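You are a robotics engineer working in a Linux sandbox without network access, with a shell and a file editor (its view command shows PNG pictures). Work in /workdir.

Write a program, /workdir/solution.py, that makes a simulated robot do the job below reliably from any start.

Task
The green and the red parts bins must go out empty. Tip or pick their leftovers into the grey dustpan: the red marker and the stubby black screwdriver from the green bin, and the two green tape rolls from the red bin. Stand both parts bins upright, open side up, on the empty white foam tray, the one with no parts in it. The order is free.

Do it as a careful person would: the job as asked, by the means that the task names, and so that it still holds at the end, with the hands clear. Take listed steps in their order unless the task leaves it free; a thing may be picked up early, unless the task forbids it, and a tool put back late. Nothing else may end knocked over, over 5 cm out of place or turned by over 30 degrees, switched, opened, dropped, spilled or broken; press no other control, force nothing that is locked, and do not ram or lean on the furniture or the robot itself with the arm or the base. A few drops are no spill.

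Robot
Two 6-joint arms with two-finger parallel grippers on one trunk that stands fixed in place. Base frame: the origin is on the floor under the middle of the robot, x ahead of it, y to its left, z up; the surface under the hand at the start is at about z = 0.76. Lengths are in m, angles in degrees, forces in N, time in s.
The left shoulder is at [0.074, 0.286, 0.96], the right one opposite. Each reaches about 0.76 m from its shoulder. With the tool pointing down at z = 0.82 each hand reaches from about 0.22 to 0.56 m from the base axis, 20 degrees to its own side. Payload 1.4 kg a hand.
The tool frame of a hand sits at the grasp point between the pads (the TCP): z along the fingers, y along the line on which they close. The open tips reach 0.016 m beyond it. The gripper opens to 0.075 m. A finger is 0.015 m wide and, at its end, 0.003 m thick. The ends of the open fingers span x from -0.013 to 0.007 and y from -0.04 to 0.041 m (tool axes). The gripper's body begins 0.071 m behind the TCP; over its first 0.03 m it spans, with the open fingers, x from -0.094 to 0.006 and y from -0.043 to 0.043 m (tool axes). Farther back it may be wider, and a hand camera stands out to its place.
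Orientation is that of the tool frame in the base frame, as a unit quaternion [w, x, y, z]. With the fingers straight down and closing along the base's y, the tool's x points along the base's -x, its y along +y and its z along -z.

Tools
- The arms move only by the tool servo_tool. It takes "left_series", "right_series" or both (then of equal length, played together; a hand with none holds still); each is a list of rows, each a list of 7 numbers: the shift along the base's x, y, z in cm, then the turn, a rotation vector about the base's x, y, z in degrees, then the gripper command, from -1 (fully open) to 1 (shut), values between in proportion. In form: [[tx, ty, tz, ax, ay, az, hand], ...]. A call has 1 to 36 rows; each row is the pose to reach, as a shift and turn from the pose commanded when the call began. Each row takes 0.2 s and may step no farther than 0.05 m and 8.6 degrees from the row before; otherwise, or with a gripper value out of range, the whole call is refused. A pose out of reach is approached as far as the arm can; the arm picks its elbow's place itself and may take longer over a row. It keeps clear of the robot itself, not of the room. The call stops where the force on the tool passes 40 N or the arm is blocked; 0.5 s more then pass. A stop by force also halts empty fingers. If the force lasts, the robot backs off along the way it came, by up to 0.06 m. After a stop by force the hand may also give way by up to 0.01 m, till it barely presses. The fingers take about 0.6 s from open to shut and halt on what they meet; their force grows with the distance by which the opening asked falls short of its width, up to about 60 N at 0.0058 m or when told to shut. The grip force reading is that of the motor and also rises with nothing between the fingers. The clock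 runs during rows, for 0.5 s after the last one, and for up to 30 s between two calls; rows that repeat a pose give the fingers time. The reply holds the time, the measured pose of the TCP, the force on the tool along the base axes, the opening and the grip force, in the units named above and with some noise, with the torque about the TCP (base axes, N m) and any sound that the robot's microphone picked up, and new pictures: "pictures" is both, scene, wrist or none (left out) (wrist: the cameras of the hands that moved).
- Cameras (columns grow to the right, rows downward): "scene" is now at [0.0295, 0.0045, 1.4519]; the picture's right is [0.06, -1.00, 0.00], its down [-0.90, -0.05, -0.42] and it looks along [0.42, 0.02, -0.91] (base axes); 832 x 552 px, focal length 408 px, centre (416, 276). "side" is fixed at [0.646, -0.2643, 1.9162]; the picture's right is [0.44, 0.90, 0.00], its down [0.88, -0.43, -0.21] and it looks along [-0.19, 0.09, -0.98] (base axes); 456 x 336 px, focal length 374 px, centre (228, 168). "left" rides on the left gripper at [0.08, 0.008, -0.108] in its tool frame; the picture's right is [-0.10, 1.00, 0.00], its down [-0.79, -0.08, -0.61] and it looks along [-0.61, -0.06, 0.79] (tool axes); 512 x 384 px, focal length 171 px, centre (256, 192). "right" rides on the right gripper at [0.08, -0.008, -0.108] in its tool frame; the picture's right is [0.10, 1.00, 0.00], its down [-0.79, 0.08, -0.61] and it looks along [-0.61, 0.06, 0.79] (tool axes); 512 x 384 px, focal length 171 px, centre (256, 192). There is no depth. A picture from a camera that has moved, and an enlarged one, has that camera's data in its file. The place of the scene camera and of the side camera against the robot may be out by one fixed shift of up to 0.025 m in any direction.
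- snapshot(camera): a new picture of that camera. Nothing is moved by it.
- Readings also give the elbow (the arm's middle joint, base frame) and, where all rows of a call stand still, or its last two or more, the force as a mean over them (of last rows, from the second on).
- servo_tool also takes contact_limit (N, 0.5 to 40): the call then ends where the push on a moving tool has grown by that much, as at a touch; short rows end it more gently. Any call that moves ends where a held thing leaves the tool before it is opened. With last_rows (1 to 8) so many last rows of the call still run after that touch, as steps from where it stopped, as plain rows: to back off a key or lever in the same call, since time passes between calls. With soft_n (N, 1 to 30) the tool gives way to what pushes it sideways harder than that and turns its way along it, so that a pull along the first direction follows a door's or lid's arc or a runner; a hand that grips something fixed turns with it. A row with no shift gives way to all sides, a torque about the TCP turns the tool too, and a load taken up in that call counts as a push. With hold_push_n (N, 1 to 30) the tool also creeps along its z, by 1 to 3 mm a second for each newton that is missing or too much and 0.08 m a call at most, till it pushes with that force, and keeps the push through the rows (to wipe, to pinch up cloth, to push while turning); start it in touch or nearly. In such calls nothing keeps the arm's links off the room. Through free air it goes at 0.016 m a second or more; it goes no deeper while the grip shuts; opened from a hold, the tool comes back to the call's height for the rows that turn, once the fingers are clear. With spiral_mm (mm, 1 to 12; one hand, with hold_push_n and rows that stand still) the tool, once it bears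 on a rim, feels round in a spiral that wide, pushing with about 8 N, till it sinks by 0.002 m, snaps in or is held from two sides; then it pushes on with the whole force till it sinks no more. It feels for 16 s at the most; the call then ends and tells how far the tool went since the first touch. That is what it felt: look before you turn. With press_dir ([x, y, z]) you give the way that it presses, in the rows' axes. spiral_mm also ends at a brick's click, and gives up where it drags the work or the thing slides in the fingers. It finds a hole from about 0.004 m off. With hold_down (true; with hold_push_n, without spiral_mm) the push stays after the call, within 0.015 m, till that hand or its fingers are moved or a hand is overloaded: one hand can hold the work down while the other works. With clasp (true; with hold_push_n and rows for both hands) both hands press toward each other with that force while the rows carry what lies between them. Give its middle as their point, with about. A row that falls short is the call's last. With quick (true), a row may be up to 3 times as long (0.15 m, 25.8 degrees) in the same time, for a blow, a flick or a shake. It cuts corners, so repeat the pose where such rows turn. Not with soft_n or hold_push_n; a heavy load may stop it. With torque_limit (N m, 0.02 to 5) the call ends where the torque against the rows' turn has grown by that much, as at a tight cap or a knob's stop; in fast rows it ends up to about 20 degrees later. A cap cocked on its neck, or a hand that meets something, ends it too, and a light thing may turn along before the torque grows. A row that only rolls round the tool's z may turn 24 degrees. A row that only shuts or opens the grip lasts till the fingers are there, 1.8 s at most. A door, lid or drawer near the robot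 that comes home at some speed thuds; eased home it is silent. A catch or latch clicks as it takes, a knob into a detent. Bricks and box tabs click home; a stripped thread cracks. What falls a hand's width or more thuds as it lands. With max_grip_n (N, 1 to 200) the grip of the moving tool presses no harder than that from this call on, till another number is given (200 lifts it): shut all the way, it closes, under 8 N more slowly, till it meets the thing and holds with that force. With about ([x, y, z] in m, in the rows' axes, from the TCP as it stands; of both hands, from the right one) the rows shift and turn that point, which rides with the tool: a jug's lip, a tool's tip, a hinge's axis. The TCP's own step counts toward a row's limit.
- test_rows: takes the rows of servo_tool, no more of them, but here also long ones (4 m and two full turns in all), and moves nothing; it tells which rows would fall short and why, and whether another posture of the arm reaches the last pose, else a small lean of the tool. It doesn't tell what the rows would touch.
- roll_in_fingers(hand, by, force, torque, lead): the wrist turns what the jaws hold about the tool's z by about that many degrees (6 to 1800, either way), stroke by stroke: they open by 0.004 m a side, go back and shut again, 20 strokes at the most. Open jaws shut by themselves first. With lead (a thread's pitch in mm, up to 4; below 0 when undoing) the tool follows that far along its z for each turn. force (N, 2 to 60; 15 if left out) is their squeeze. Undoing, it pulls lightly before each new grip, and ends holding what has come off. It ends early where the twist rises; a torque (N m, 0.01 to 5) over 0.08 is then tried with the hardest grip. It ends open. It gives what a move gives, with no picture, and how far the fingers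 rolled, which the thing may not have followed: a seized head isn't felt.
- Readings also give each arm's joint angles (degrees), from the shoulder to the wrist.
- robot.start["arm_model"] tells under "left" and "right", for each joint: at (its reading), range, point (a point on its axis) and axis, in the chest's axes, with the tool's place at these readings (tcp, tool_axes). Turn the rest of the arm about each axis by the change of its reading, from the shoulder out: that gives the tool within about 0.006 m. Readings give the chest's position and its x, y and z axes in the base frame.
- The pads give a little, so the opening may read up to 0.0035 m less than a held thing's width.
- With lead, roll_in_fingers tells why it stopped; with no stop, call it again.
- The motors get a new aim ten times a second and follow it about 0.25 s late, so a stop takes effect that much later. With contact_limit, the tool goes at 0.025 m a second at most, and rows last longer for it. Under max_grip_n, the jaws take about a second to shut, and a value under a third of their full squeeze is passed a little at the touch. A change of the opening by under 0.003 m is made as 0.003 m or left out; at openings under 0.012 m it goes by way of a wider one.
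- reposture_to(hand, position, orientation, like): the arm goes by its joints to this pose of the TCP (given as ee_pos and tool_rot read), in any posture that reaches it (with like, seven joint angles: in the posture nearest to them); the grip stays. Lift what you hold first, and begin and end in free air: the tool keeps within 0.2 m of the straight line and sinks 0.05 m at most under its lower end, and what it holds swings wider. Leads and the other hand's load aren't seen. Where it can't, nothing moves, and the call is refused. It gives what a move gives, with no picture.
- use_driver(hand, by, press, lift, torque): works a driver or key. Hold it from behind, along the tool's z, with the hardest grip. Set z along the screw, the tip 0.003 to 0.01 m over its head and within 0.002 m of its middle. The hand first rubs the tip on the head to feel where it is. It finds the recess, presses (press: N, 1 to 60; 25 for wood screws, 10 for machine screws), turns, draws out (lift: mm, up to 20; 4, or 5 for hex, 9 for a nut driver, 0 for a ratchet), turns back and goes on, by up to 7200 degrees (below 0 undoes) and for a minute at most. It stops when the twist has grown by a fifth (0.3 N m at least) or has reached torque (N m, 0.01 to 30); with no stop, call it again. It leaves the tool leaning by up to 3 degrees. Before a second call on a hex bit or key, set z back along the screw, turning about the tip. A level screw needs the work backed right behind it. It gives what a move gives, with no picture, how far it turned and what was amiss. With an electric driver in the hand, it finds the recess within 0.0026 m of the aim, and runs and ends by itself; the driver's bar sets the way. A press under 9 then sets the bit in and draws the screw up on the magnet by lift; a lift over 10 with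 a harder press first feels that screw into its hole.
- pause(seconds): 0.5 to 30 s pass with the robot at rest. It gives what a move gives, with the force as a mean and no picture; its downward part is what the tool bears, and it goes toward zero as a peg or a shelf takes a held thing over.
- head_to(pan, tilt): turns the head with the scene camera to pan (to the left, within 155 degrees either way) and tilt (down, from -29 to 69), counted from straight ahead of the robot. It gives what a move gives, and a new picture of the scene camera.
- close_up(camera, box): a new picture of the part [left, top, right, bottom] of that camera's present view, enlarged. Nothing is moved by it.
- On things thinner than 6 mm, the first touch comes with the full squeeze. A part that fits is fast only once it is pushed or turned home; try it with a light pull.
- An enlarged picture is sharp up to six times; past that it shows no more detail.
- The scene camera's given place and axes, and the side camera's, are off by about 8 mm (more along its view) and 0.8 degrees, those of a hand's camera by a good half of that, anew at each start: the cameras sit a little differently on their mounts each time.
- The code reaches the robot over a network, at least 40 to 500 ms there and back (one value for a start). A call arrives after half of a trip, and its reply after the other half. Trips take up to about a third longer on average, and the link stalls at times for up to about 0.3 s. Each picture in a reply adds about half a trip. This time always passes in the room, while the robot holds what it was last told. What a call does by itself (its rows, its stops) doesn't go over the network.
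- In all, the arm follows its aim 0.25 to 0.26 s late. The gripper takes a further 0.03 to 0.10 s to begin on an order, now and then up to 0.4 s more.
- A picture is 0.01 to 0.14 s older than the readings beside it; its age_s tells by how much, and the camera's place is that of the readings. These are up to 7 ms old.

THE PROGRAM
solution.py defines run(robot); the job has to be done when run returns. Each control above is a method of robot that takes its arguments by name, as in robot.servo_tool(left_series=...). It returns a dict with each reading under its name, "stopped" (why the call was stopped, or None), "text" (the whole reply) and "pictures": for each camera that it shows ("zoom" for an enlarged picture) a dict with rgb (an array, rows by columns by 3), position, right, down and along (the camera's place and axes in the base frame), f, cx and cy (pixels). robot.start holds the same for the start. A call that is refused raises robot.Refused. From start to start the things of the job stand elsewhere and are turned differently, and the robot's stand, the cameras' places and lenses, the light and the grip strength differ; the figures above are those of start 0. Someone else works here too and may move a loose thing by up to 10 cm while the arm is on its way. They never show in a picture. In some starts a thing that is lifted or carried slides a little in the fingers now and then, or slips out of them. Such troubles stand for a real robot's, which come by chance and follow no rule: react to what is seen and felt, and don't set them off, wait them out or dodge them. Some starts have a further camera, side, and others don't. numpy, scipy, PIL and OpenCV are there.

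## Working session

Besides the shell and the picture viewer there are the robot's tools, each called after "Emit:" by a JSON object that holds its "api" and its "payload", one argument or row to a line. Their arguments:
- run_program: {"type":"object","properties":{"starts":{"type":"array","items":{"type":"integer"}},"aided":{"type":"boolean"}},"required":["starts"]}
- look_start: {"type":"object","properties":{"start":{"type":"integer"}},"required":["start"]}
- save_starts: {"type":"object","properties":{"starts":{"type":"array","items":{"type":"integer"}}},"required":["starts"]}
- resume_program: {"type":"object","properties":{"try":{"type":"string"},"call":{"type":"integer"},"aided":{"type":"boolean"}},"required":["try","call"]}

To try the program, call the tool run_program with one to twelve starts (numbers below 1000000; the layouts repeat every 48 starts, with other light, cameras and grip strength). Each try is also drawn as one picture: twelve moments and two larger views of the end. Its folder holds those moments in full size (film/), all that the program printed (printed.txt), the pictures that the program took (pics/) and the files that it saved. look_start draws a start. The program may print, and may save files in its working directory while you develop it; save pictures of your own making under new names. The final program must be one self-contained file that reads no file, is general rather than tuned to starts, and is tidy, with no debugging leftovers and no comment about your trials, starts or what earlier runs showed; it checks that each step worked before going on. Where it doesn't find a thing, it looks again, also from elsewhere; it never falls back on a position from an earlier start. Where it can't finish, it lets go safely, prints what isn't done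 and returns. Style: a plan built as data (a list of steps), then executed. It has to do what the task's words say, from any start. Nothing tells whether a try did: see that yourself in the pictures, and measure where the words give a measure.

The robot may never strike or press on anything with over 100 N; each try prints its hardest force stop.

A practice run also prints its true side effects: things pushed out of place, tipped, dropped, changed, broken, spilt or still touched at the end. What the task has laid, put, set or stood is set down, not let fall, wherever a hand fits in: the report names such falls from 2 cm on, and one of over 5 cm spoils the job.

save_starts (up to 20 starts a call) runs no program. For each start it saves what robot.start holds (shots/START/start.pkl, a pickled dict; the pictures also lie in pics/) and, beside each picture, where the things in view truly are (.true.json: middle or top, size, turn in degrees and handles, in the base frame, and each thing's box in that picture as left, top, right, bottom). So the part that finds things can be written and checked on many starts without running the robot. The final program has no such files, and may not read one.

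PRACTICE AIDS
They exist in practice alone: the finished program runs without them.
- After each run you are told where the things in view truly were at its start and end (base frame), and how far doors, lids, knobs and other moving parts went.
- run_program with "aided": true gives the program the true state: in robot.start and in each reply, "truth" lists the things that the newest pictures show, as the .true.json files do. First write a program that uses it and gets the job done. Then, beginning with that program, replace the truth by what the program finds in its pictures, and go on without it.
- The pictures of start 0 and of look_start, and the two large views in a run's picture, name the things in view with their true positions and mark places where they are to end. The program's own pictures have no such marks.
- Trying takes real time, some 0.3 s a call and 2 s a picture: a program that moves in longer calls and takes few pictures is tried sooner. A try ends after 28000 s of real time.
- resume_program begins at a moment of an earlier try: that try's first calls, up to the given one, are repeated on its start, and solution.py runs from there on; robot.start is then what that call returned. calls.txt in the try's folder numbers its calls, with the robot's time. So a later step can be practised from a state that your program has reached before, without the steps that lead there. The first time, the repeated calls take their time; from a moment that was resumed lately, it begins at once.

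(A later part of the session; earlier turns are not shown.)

```bash
cd /workdir; cat src/a_geom.py src/b_view.py
```

```text
"""Empty the red and the green parts bin into the dustpan, and stand both bins on the empty foam tray.

The things are found by fitting their shapes to the pictures. The arm beside the dustpan picks the leftovers out;
the bins are taken by a side wall. The plan at the end lists the steps, and a new look checks each of them.
"""
from collections import namedtuple
from operator import itemgetter

import cv2
import numpy as np
from scipy.spatial.transform import Rotation

BENCH = 0.76
UP = np.array([0.0, 0.0, 1.0])
DOWN = np.diag([-1.0, 1.0, -1.0])
first = itemgetter(0)


# ---------------------------------------------------------------- geometry

def turn(vector):
    """The rotation matrix of a rotation vector in degrees."""
    return Rotation.from_rotvec(vector, degrees=True).as_matrix()


def turn_vector(matrix):
    return Rotation.from_matrix(matrix).as_rotvec(degrees=True)


def ramp(value, low, high):
    return np.clip((value - low) / (high - low), 0, 1)


def wrap(angle, period=360):
    return (angle + period / 2) % period - period / 2


class Pose:
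    """A frame (or an array of frames): its origin, and its axes as the columns of a matrix."""

    def __init__(self, pos=(0, 0, 0), rot=np.eye(3)):
        self.pos, self.rot = np.array(pos, float), np.array(rot, float)

    @staticmethod
    def flat(x, y, z, yaw):
        return Pose(np.stack(np.broadcast_arrays(x, y, z), -1), turn(np.multiply.outer(yaw, UP)))

    def __getitem__(self, index):
        return Pose(self.pos[index], self.rot[index])

    def __matmul__(self, other):
        return Pose(self.pos + (self.rot @ other.pos[..., None])[..., 0], self.rot @ other.rot)

    def inverse(self):
        back = np.swapaxes(self.rot, -1, -2)
        return Pose(-(back @ self.pos[..., None])[..., 0], back)

    def put(self, points):
        origin = self.pos if self.pos.ndim == 1 else self.pos[:, None]
        return np.asarray(points) @ np.swapaxes(self.rot, -1, -2) + origin

    def local(self, points):
        return (np.asarray(points) - self.pos) @ self.rot

    def moved(self, shift=(0, 0, 0), by=(0, 0, 0)):
        return Pose(self.pos + shift, turn(by) @ self.rot)

    def at_height(self, z):
        return Pose(self.pos * [1, 1, 0] + np.multiply.outer(z, UP), self.rot)

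    def toward(self, other, part):
        return self.moved(np.multiply.outer(part, other.pos - self.pos),
                          np.multiply.outer(part, turn_vector(other.rot @ self.rot.T)))

    def gap(self, other):
        return np.linalg.norm(other.pos - self.pos), np.linalg.norm(turn_vector(other.rot @ self.rot.T))

    @property
    def yaw(self):
        return np.degrees(np.arctan2(self.rot[..., 1, 0], self.rot[..., 0, 0]))

    @property
    def tilt(self):
        return np.degrees(np.arccos(np.clip(self.rot[..., 2, 2], -1, 1)))


def combinations(*choices):
    """Every combination of the choices, as one array for each."""
    return [grid.ravel() for grid in np.meshgrid(*choices, indexing="ij")]


def rounded(half_x, half_y, radius, z):
    """The corner points of a level rectangle with rounded corners."""
    return np.array([(sx * (half_x - radius * (1 - np.cos(a))), sy * (half_y - radius * (1 - np.sin(a))), z)
                     for sx in (1, -1) for sy in (1, -1) for a in np.radians([0, 45, 90])])


def block(xs, ys, zs):
    return np.array([(x, y, z) for x in xs for y in ys for z in zs], float)


def both_sides(solid):
    return [np.array(solid, float), np.array(solid, float) * [1, -1, 1]]


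def patch(xs, ys, step=0.003):
    """Points that fill a level rectangle."""
    return block(*[np.linspace(a, b, int(round((b - a) / step)) + 1) for a, b in (xs, ys)], [0])


def rings(*radii):
    angles = np.radians(np.arange(0, 360, 15))
    return np.vstack([np.c_[r * np.cos(angles), r * np.sin(angles), 0 * angles] for r in radii])


def beside(xs, y):
    return both_sides(patch(xs, (y, y)))


# ---------------------------------------------------------------- the shapes of the things

BIN_LENGTH, BIN_WIDTH, BIN_HEIGHT, BIN_SILL, BIN_WALL = 0.1175, 0.075, 0.125, 0.069, 0.003


def bin_solids():
    """A parts bin as convex solids; its x points to the low front wall."""
    def ring(z, inset=0.0):
        draft = 1 - z / BIN_HEIGHT
        return rounded(BIN_LENGTH - 0.003 * draft - inset, BIN_WIDTH - 0.003 * draft - inset, 0.006 - inset, z)

    wall = np.vstack([ring(z, inset) for z in (BIN_SILL, BIN_HEIGHT) for inset in (0, BIN_WALL)])
    x, y = wall[:, 0], wall[:, 1]
    stub = np.vstack([wall[(x > 0) & (y > 0)], block([0.1145, 0.1168], [0.062], [BIN_SILL, BIN_HEIGHT])])
    return [np.vstack([ring(0), ring(BIN_SILL)]), wall[x < 0], *both_sides(wall[y > 0]), *both_sides(stub)]


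def pan_solids():
    """The dustpan as convex solids; its x points from the handle to the lip."""
    side = [(x, y, z) for y in (0.119, 0.1225) for x, z in ((-0.043, 0), (-0.043, 0.049), (0.007, 0.049), (0.161, 0))]
    return [block([-0.043, 0.1715], [-0.1205, 0.1205], [0, 0.002]), *both_sides(side),
            block([-0.043, -0.04], [-0.1225, 0.1225], [0, 0.049]),
            np.vstack([rings(0.011)[:, [2, 0, 1]] + [x, 0, 0.051] for x in (-0.167, -0.04)])]


SOLIDS = {"bin": bin_solids(), "pan": pan_solids(), "bench": [block([0, 0.35], [-0.25, 0.55], [0])],
          "tray": [np.vstack([rounded(0.181, 0.197, 0.012, z) for z in (0, 0.028)])]}
SOLIDS["fingertips"] = both_sides([(0.006, 0.0375, 0.016), (-0.006, 0.0375, 0.016), (0.006, 0.0385, 0.016),
                                   (-0.006, 0.0385, 0.016), (0.006, 0.0375, -0.03), (-0.044, 0.0375, -0.03),
                                   (0.006, 0.0515, -0.03)])

# Cuts through a finger: place along the tool's z, far end along its x, thickness.
FINGER = [(0.016, -0.007, 0.002), (-0.01, -0.03, 0.009), (-0.033, -0.058, 0.016), (-0.046, -0.091, 0.025),
          (-0.064, -0.091, 0.025)]


def gripper_solids(opening):
    """The fingers and the body of a gripper in its tool frame."""
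    cuts = [block([0.007, far], [opening / 2, opening / 2 + thick], [z]) for z, far, thick in FINGER]
    fingers = [solid for pair in zip(cuts, cuts[1:]) for solid in both_sides(np.vstack(pair))]
    return fingers + [block([-0.093, 0.006], [-0.044, 0.044], [-0.056, -0.1]),
                      block([-0.078, -0.013], [-0.03, 0.03], [-0.085, -0.2])]


def camera_solids(hand):
    """The hand camera and its stalk in the tool frame."""
    y = 0.008 if hand == "left" else -0.008
    return [Pose([0.08, y, -0.108], turn([0, -37.6, 0])).put(block([-0.011, 0.011], [-0.0125, 0.0125], [-0.021, 0])),
            block([-0.015, 0.075], [y - 0.008, y + 0.008], [-0.124, -0.115])]


# What stands up from each thing, as boxes (x, y and z limits), and its inner floor (x and y limits, height).
WALLS = {
    "bin": [((-0.1175, 0.1175), (0.0705, 0.076), (0, 0.125)), ((-0.1175, 0.1175), (-0.076, -0.0705), (0, 0.125)),
            ((-0.1175, -0.1115), (-0.075, 0.075), (0, 0.125)), ((-0.1175, -0.108), (-0.07, 0.07), (0.1, 0.115)),
            ((0.1115, 0.1175), (-0.075, 0.075), (0, BIN_SILL)),
            ((0.113, 0.1175), (0.062, 0.075), (0, 0.125)), ((0.113, 0.1175), (-0.075, -0.062), (0, 0.125))],
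    "pan": [((-0.043, -0.04), (-0.1225, 0.1225), (0, 0.049)), ((-0.04, -0.028), (-0.12, 0.12), (0.04, 0.049)),
            ((-0.171, -0.035), (-0.011, 0.011), (0.036, 0.064))] +
           [((x0, x1), ys, (0, z)) for x0, x1, z in ((-0.043, 0.045, 0.049), (0.045, 0.1, 0.037), (0.1, 0.161, 0.019))
            for ys in ((0.119, 0.1225), (-0.1225, -0.119))],
    "tray": [((-0.181, 0.181), ys, (0, 0.028)) for ys in ((0.18, 0.197), (-0.197, -0.18))] +
            [(xs, (-0.197, 0.197), (0, 0.028)) for xs in ((0.165, 0.181), (-0.181, -0.165))]}
FLOORS = {"bin": ((-0.1115, 0.1115), (-0.069, 0.069), 0.004), "pan": ((-0.04, 0.127), (-0.119, 0.119), 0.003),
          "tray": ((-0.165, 0.165), (-0.18, 0.18), 0.02), "bench": ((0.0, 0.35), (-0.25, 0.55), 0.0)}
DARK_LIP = ((0.127, 0.18), (-0.135, 0.135), (0, 0.003))
WORK_AREA = ((0.2, 0.75), (-0.7, 0.65))


# The leftovers. Each has its number, its body as boxes, the height of its middle and that at which it is seen, a mark
# (a point and its colour) and its looks: colour, points that have it, groups of points that don't, and a weight.
LEFTOVERS = {
    "tape": dict(
        count=2, middle=0.009, height=0.019, mark=((0.025, 0, 0), "green"), turns=range(0, 360, 90),
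        body=[((-0.031, 0.031), (-0.016, 0.016), (0, 0.019)), ((-0.016, 0.016), (-0.031, 0.031), (0, 0.019)),
              ((-0.024, 0.024), (-0.024, 0.024), (0, 0.019))],
        looks=[("green", rings(0.0225, 0.026), [rings(0.011, 0.0155)], 0.65),
               ("green", rings(0.025, 0.028), [rings(0.04, 0.045)], 0.35)]),
    "marker": dict(
        count=1, middle=0.009, height=0.009, mark=((0.047, 0, 0), "red"), turns=range(0, 360, 8),
        body=[((-0.0675, 0.0675), (-0.009, 0.009), (0, 0.018))],
        looks=[("red", patch((0.031, 0.064), (-0.006, 0.006)),
                [*beside((0.031, 0.064), 0.015), patch((0.073, 0.079), (-0.006, 0.006)),
                 patch((0.006, 0.018), (-0.006, 0.006))], 0.4),
               ("red", patch((-0.065, -0.059), (-0.004, 0.004)), [patch((-0.05, -0.044), (-0.004, 0.004))], 0.2),
               ("white", patch((-0.05, 0.02), (-0.005, 0.005)), [patch((0.031, 0.049), (-0.006, 0.006))], 0.2),
               ("white", patch((-0.05, 0.02), (-0.006, 0.006)), [np.vstack(beside((-0.05, 0.02), 0.014))], 0.2)]),
    "screwdriver": dict(
        count=1, middle=0.0165, height=0.0165, mark=((-0.024, 0, 0), "black"), turns=range(0, 360, 8),
        body=[((-0.0475, 0.002), (-0.018, 0.018), (0, 0.034)), ((0, 0.0475), (-0.003, 0.003), (0, 0.02))],
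        looks=[("black", patch((-0.044, -0.004), (-0.012, 0.012)),
                [*beside((-0.044, -0.002), 0.024), patch((-0.057, -0.057), (-0.015, 0.015)),
                 np.vstack(beside((0.01, 0.013), 0.01) + beside((0.01, 0.013), 0.015))], 0.8),
               ("black", patch((0.034, 0.046), (-0.001, 0.001), 0.002),
                [np.vstack(beside((0.034, 0.046), 0.008))], 0.1),
               ("grey", patch((0.008, 0.046), (-0.001, 0.001), 0.002),
                [np.vstack(beside((0.012, 0.046), 0.008))], 0.1)])}


# ---------------------------------------------------------------- pictures

def white_balance(rgb):
    """Gains that make the brightest colourless parts of a picture neutral."""
    pixels = cv2.GaussianBlur(rgb, (0, 0), 1.0).reshape(-1, 3).astype(np.float32) + 1
    gains = np.ones(3, np.float32)
    for limit in (0.4, 0.2, 0.1):
        even = pixels * gains
        plain = pixels[(np.ptp(even, axis=1) < limit * even.max(1)) & (pixels.max(1) < 245)]
        bright = np.median(plain[plain.sum(1) >= np.percentile(plain.sum(1), 93)], axis=0)
        gains = bright.mean() / bright
    return gains


class View:
    """A picture, the pose of its camera, and how well each pixel matches the colours that matter."""

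    def __init__(self, picture, gains):
        axes = np.array([picture[name] for name in ("right", "down", "along")]).T
        self.pose = Pose(picture["position"], Rotation.from_matrix(axes).as_matrix())
        self.f, self.centre = picture["f"], np.array([picture["cx"], picture["cy"]]) - 0.5
        self.rgb = cv2.GaussianBlur(picture["rgb"].astype(np.float32) * (gains / 255).astype(np.float32), (0, 0), 0.7)
        self.shape = self.rgb.shape[:2]
        self.hidden = np.zeros(self.shape, np.float32)
        hue, sat, value = cv2.split(cv2.cvtColor(self.rgb, cv2.COLOR_RGB2HSV))
        value = value / np.percentile(value, 99)
        chroma = sat * value / (value + 0.02)
        grey = 1 - ramp(chroma, 0.17, 0.32)
        self.colour = {
            "red": ramp(chroma, 0.3, 0.48) * ramp(abs(wrap(hue - 2)), 26, 14),
            "green": ramp(chroma, 0.16, 0.3) * ramp(hue, 70, 90) * ramp(hue, 156, 140),
            "bench": ramp(chroma, 0.2, 0.35) * ramp(hue, 140, 156) * ramp(hue, 215, 200),
            "grey": grey,
            "white": grey * ramp(value, 0.25, 0.42),
            "black": (1 - ramp(chroma, 0.22, 0.38)) * ramp(value, 0.42, 0.3)}

    def pixels(self, points):
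        local = self.pose.local(points)
        return local[..., :2] / np.maximum(local[..., 2:], 1e-3) * self.f + self.centre

    @staticmethod
    def read(image, pixels, outside=0.0):
        grid = np.clip(pixels, -9, 2e4).astype(np.float32).reshape(-1, 2)
        rows = np.vstack([grid, np.zeros((1000 - len(grid) % 1000, 2), np.float32)]).reshape(-1, 1000, 2)
        found = cv2.remap(image, rows, None, cv2.INTER_LINEAR, borderValue=outside)
        return found.reshape(-1, *image.shape[2:])[:len(grid)].reshape(pixels.shape[:-1] + image.shape[2:])

    def hulls(self, solids):
        """The outline of each convex solid, in pixels and in the camera's frame."""
        near = 0.012
        for solid in solids:
            local = self.pose.local(solid)
            front, back = local[local[:, 2] > near], local[local[:, 2] <= near]
            if len(front) == 0:
                continue
            part = (front[:, None, 2:] - near) / (front[:, None, 2:] - back[None, :, 2:])
            local = np.vstack([front, (front[:, None] + part * (back[None] - front[:, None])).reshape(-1, 3)])
            pixels = local[:, :2] / local[:, 2:] * self.f + self.centre
            order = cv2.convexHull(pixels.astype(np.float32), returnPoints=False)[:, 0]
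            yield pixels[order], local[order]

    def cover(self, solids, grow=0):
        """The pixels that these solids cover."""
        mask = np.zeros(self.shape, np.uint8)
        for pixels, _ in self.hulls(solids):
            cv2.fillConvexPoly(mask, np.round(pixels * 8).astype(np.int32), 1, shift=3)
        if grow:
            mask = cv2.dilate(mask, cv2.getStructuringElement(cv2.MORPH_ELLIPSE, (2 * grow + 1,) * 2))
        return mask.astype(np.float32)

    def outline(self, solids, step=5.0):
        """Points on the silhouette of these solids, and its outward normals in the picture."""
        points, normals = [np.zeros((0, 3))], [np.zeros((0, 2))]
        for pixels, local in self.hulls(solids):
            edges = np.roll(pixels, -1, axis=0) - pixels
            for i, length in enumerate(np.linalg.norm(edges, axis=1)):
                a, b = local[i], local[(i + 1) % len(local)]
                if length > step:
                    part = (np.arange(int(length / step))[:, None] + 0.5) / int(length / step)
                    points.append(((1 - part) * a / a[2] + part * b / b[2]) / ((1 - part) / a[2] + part / b[2]))
                    normals.append(np.tile([edges[i, 1] / length, -edges[i, 0] / length], (len(part), 1)))
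        points, normals = self.pose.put(np.vstack(points)), np.vstack(normals)
        pixels = self.pixels(points)
        keep = (self.read(self.cover(solids), pixels + 2 * normals, 1.0) < 0.3) & \
               (self.read(self.hidden, pixels, 1.0) < 0.3)
        return points[keep], normals[keep]

    def edge_offsets(self, colour, points, normals, reach):
        """How far along each normal the colour ends, and whether it clearly does."""
        steps = np.arange(-reach - 3, reach + 4)
        lines = self.pixels(points)[:, None] + steps[None, :, None] * normals[:, None]
        level, hidden = self.read(self.colour[colour], lines), self.read(self.hidden, lines, 1.0)
        count, rows = 2 * reach + 1, np.arange(len(points))
        fall = sum(level[:, k:k + count] - level[:, 4 + k:4 + k + count] for k in range(3)) / 3
        fall *= sum(hidden[:, k:k + count] for k in (0, 3, 6)) < 0.3
        best = np.argmax(fall - 0.25 * abs(steps[3:-3]) / reach, axis=1)
        near = level[rows[:, None], best[:, None] + np.arange(7)]
        drops = np.maximum(near[:, :-1] - near[:, 1:], 0) ** 2 + 1e-6
        return best - reach + drops @ np.arange(-2.5, 3) / drops.sum(1), fall[rows, best] > 0.35


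class Thing:
    """A bin, the dustpan or the tray."""

    def __init__(self, name, kind, colour, pose=None):
        self.name, self.kind, self.colour, self.pose = name, kind, colour, pose
        self.match, self.seen = 0.0, 0
        body = np.vstack(SOLIDS[kind][:4])
        self.box = np.c_[body.min(0), body.max(0)]

    def copy_at(self, pose):
        return Thing(self.name, self.kind, self.colour, pose)

    @property
    def top(self):
        return self.pose.pos[2] + self.box[2, 1]

    def solids(self):
        return [self.pose.put(solid) for solid in SOLIDS[self.kind]]

    def walls(self):
        return [(self.pose, box) for box in WALLS.get(self.kind, [])]

    def holds(self, point, margin=0.0):
        """Whether a point lies over this thing's inner floor."""
        local = self.pose.local(point)
        return all(low + margin <= value <= high - margin for value, (low, high) in zip(local, FLOORS[self.kind][:2]))


def walls_of(things):
    return [wall for thing in things for wall in thing.walls()]


def in_sight(eyes, points, walls):
    """For each eye and each point, whether none of the walls stands between them."""
    clear = np.ones((len(eyes), len(points)), bool)
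    for frame, box in walls:
        start = frame.local(eyes)[:, None]
        way = frame.local(points) - start + 1e-9
        ends = np.stack([(limit - start) / way for limit in np.transpose(box)])
        enter, leave = ends.min(0).max(-1), ends.max(0).min(-1)
        clear &= (enter >= leave) | (enter > 0.98) | (leave < 0)
    return clear


def visible_outline(view, thing, others):
    points, normals = view.outline(thing.solids())
    boxes = [(other.pose, other.box + [-0.003, 0.003]) for other in others if other is not thing]
    keep = in_sight(view.pose.pos[None], points, boxes)[0]
    return points[keep], normals[keep]


def judge(view, thing, others):
    """Note how much of the silhouette of a thing's body shows, and how well its colour ends there."""
    points, normals = visible_outline(view, thing, others)
    body = thing.pose.local(points)[:, 0] > thing.box[0, 0] - 0.002
    thing.seen, thing.match = body.sum(), 0.0
    if thing.seen > 30:
        miss, clear = view.edge_offsets(thing.colour, points, normals, 3)
        beyond = view.pixels(points) + 6 * normals
        spill = view.read(view.colour[thing.colour], beyond) * (1 - view.read(view.hidden, beyond))
        thing.match = np.mean(np.where(clear, ramp(abs(miss), 3.5, 1), -spill)[body])


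def align(view, things, camera_play, plays, reaches, pivot=None):
    """Fit the silhouettes of the things to the picture by moving them and the camera.

    A play is the expected error of a pose: three shifts (m) and three turns (degrees). The camera turns about
    the pivot. The reaches are the search distances in pixels, one for each round.
    """
    pivot = Pose(view.pose.pos if pivot is None else pivot)
    mount, priors = pivot.inverse() @ view.pose, [pivot] + [thing.pose for thing in things]
    play = np.concatenate([camera_play, *plays]).astype(float)
    state = np.zeros(len(play))
    for reach in reaches:
        rows, misses = [np.zeros((0, len(play)))], [np.zeros(0)]
        for k, thing in enumerate(things, 1):
            points, normals = visible_outline(view, thing, things)
            if len(points) == 0:
                continue
            miss, clear = view.edge_offsets(thing.colour, points, normals, reach)
            points, normals, local = points[clear], normals[clear], view.pose.local(points[clear])
            slope = np.c_[normals, -np.sum(normals * local[:, :2], axis=1) / local[:, 2]] * view.f / local[:, 2:]
            slope = slope @ view.pose.rot.T
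            row = np.zeros((len(points), len(play)))
            row[:, :6] = -np.c_[slope, np.radians(np.cross(points - pivot.pos - state[:3] * play[:3], slope))]
            row[:, 6 * k:6 * k + 6] = np.c_[slope, np.radians(np.cross(points - thing.pose.pos, slope))]
            rows.append(row * play)
            misses.append(miss[clear])
        rows, misses, change = np.vstack(rows), np.concatenate(misses), np.zeros(len(play))
        for width in (reach / 2, reach / 4, reach / 6):
            weight = 1 / (1 + ((misses - rows @ change) / max(width, 0.8)) ** 2) / (1 + reach / 3) ** 2
            change = np.linalg.solve(rows.T @ (rows * weight[:, None]) + np.eye(len(play)),
                                     rows.T @ (weight * misses) - state)
        state += change
        poses = [prior.moved(move[:3], move[3:]) for prior, move in zip(priors, (state * play).reshape(-1, 6))]
        view.pose = poses[0] @ mount
        for thing, pose in zip(things, poses[1:]):
            thing.pose = pose
    for thing in things:
        judge(view, thing, things)


def level_play(shift, yaw):
    """The play of a thing that stands on a level top."""
    return [shift, shift, 0, 0, 0, yaw]


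TURNS = range(-30, 31, 10)


def refit(view, thing, pose, others, turns, loyalty=0.0):
    """Fit a thing's silhouette within a hand's width of a pose, starting from these turns of it: match, pose.

    A fit elsewhere has to beat the one at that pose by the loyalty.
    """
    shifts = patch((-0.12, 0.12), (-0.12, 0.12), 0.008)
    around = [solid for other in others if other.pose.pos[2] > pose.pos[2] - 0.01 for solid in other.solids()]
    free = 1 - np.maximum(view.hidden, view.cover(around))
    layers, starts, fits = cv2.blur(np.dstack([view.colour[thing.colour] * free, free]), (5, 5)), [], []
    for yaw in turns:
        trial = thing.copy_at(pose.moved(by=yaw * UP))
        points, normals = view.outline(trial.solids())
        pixels = view.pixels(points + shifts[:, None])
        inner, outer = (view.read(layers, pixels + side * normals) for side in (-4, 4))
        contrast = np.sum(inner[..., 0] * outer[..., 1] - outer[..., 0] * inner[..., 1], axis=1)
        starts.append((contrast.max(), trial.pose.moved(shifts[np.argmax(contrast)])))
    for start in [pose] + [start for _, start in sorted(starts, key=first)[-4:]]:
        trial = thing.copy_at(start)
        align(view, [trial], np.zeros(6), [[0.02, 0.02, 0.005, 0, 0, 8]], [8, 5, 3, 3])
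        judge(view, trial, others)
        fits.append((trial.match - loyalty * (start is not pose), trial.pose))
    return max(fits, key=first)


def bench_edge(view):
    """How far ahead of the robot the bench begins."""
    xs = np.arange(0.1, 0.6, 0.002)
    lines = block(xs, np.arange(-0.6, 0.6, 0.01), [BENCH]).reshape(len(xs), -1, 3)
    share = view.read(view.colour["bench"], view.pixels(lines)).mean(1)
    return xs[np.argmax(share > 0.15)]


def search(view, thing, others, height):
    """Look for a thing all over the bench, fitting its silhouette to the likeliest blobs of its colour: match, pose."""
    cell, (xs, ys) = 0.005, WORK_AREA
    grid = block(np.arange(xs[0] - 0.2, xs[1] + 0.3, cell), np.arange(ys[0] - 0.3, ys[1] + 0.3, cell), [0])
    grid = grid.reshape(len(np.unique(grid[:, 0])), -1, 3)
    middle, half = thing.box.mean(1), np.ptp(thing.box, axis=1) / 2
    plan = view.read(view.colour[thing.colour] * (1 - view.hidden), view.pixels(grid + UP * (BENCH + middle[2])))
    inner, outer = (int(2 * size / cell) | 1 for size in (half[:2].min(), half[:2].max() + 0.04))
    blobs = 1.6 * cv2.blur(plan, (inner, inner)) - cv2.blur(plan, (outer, outer))
    blobs[(grid[..., 0] < xs[0]) | (grid[..., 0] > xs[1]) | (grid[..., 1] < ys[0]) | (grid[..., 1] > ys[1])] = -1
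    fits, turns = [], range(-90, 90 if thing.kind == "tray" else 270, 10)
    while len(fits) < 4 and not any(score > 0.7 for score, _ in fits):
        centre = grid[np.unravel_index(np.argmax(blobs), blobs.shape)]
        blobs[np.linalg.norm(grid - centre, axis=2) < 0.12] = -1
        fits.append(refit(view, thing, Pose.flat(*centre[:2], height(centre), 0), others, turns))
    return max(fits, key=first)


def floor_in_view(view, home, things, model):
    """The pixels that would show a leftover on a thing's floor: not behind walls, nor by grazing rays."""
    (xs, ys, floor), eye, walls = FLOORS[home.kind], view.pose.pos, walls_of(things)
    if model["mark"][1] == "black":
        walls += [(thing.pose, DARK_LIP) for thing in things if thing.kind == "pan"]
    level = home.pose.pos[2] + floor + model["height"]
    lowest = 0 if home.kind == "bench" else level
    walls = [pose.put(block(x, y, (np.clip(lowest - pose.pos[2], *z), z[1]))) for pose, (x, y, z) in walls]
    steep = view.cover([rings(1.5 * (eye[2] - level)) + [*eye[:2], level]])
    free = 1 - np.maximum(view.hidden, view.cover(walls, 1))
    return view.cover([home.pose.put(block(xs, ys, [floor + model["height"]]))]) * steep * free


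SEEN = 0.45


class Leftover:
    """A leftover, the thing that it lies on or in, its pose in that thing's frame, and how clearly it was seen."""

    def __init__(self, kind, home, local, score):
        self.kind, self.home, self.local, self.score = kind, home, local, score

    @property
    def pose(self):
        return self.home.pose @ self.local

    @property
    def in_pan(self):
        return self.home.kind == "pan" and self.local.pos[0] < 0.1

    def walls(self):
        return [(self.pose, box) for box in LEFTOVERS[self.kind]["body"]]

    def distance(self, other):
        return np.linalg.norm(self.pose.pos - other.pose.pos)

    def part_shown(self, view, things):
        """How much of it would have to show in this picture."""
        model = LEFTOVERS[self.kind]
        points = self.pose.put(model["looks"][0][1] + UP * model["height"])
        return view.read(floor_in_view(view, self.home, things, model), view.pixels(points)).mean()


def spot(view, kind, home, things):
    """The leftovers of one kind that a picture shows on or in a thing."""
    model, (xs, ys, floor) = LEFTOVERS[kind], FLOORS[home.kind]
    plane = home.pose @ Pose(UP * (floor + model["height"]))
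    shown = floor_in_view(view, home, things, model)
    layers = {name: np.dstack([view.colour[name] * shown, shown]) for name, *_ in model["looks"]}

    def placed(points, centres, yaws):
        return centres[:, None] + np.einsum("nij,pj->npi", turn(yaws[:, None] * UP), points)

    def sample(name, *placing):
        return view.read(layers[name], view.pixels(plane.put(placed(*placing)))).mean(1).T

    def rate(centres, yaws):
        score, seen = 0, 0
        for name, inside, outsides, weight in model["looks"]:
            hit, part = sample(name, inside, centres, yaws)
            around = [sample(name, outside, centres, yaws) for outside in outsides]
            spills = [(spill + 0.02) / (rim + 0.08) for spill, rim in around]
            score += weight * (1.1 * hit / (part + 0.1) - (np.mean(spills, axis=0) + np.max(spills, axis=0)) / 2)
            seen += weight * part
        return score * ramp(seen, 0.15, 0.45)

    marks, (mark, colour) = patch(xs, ys, 0.004), model["mark"]
    marks = marks[view.read(layers[colour], view.pixels(plane.put(marks)))[:, 0] > 0.5]
    if colour == home.colour or len(marks) == 0:
        return []
    yaws = np.tile(np.array(model["turns"], float), len(marks))
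    marks = np.repeat(marks, len(model["turns"]), axis=0)
    centres = marks - turn(yaws[:, None] * UP) @ mark
    body = placed(np.vstack([block(*box) for box in model["body"]]), centres, yaws)
    low, high = np.array([xs[0], ys[0]]), np.array([np.inf if home.kind == "pan" else xs[1], ys[1]])
    fits = np.all((body[..., :2] > low - 0.008) & (body[..., :2] < high + 0.008), axis=(1, 2))
    scores = np.zeros(len(yaws))
    for part in np.array_split(np.flatnonzero(fits), fits.sum() // 5000 + 1) if fits.any() else []:
        scores[part] = rate(centres[part], yaws[part])
    found = []
    while scores.max() > 0.3 and len(found) <= model["count"]:
        centre, yaw = centres[np.argmax(scores)], yaws[np.argmax(scores)]
        for span in (0.004, 0.002):
            steps = np.linspace(-span, span, 7)
            near = block(steps, steps, [0] if kind == "tape" else steps * 2000)
            score = rate(centre + near * [1, 1, 0], yaw + near[:, 2])
            weight = np.exp((score - score.max()) / 0.01)
            shift = weight @ near / weight.sum()
            centre, yaw = centre + shift * [1, 1, 0], yaw + shift[2]
        scores[np.linalg.norm(centres - centre, axis=1) < 0.05] = 0
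        scores[np.linalg.norm(marks - centre - turn(yaw * UP) @ mark, axis=1) < 0.03] *= kind == "tape"
        found.append(Leftover(kind, home, Pose.flat(*centre[:2], floor, yaw * (kind != "tape")), score.max()))
    return [item for item in found if item.score > SEEN + 0.08 * (home.kind == "bench")]
```

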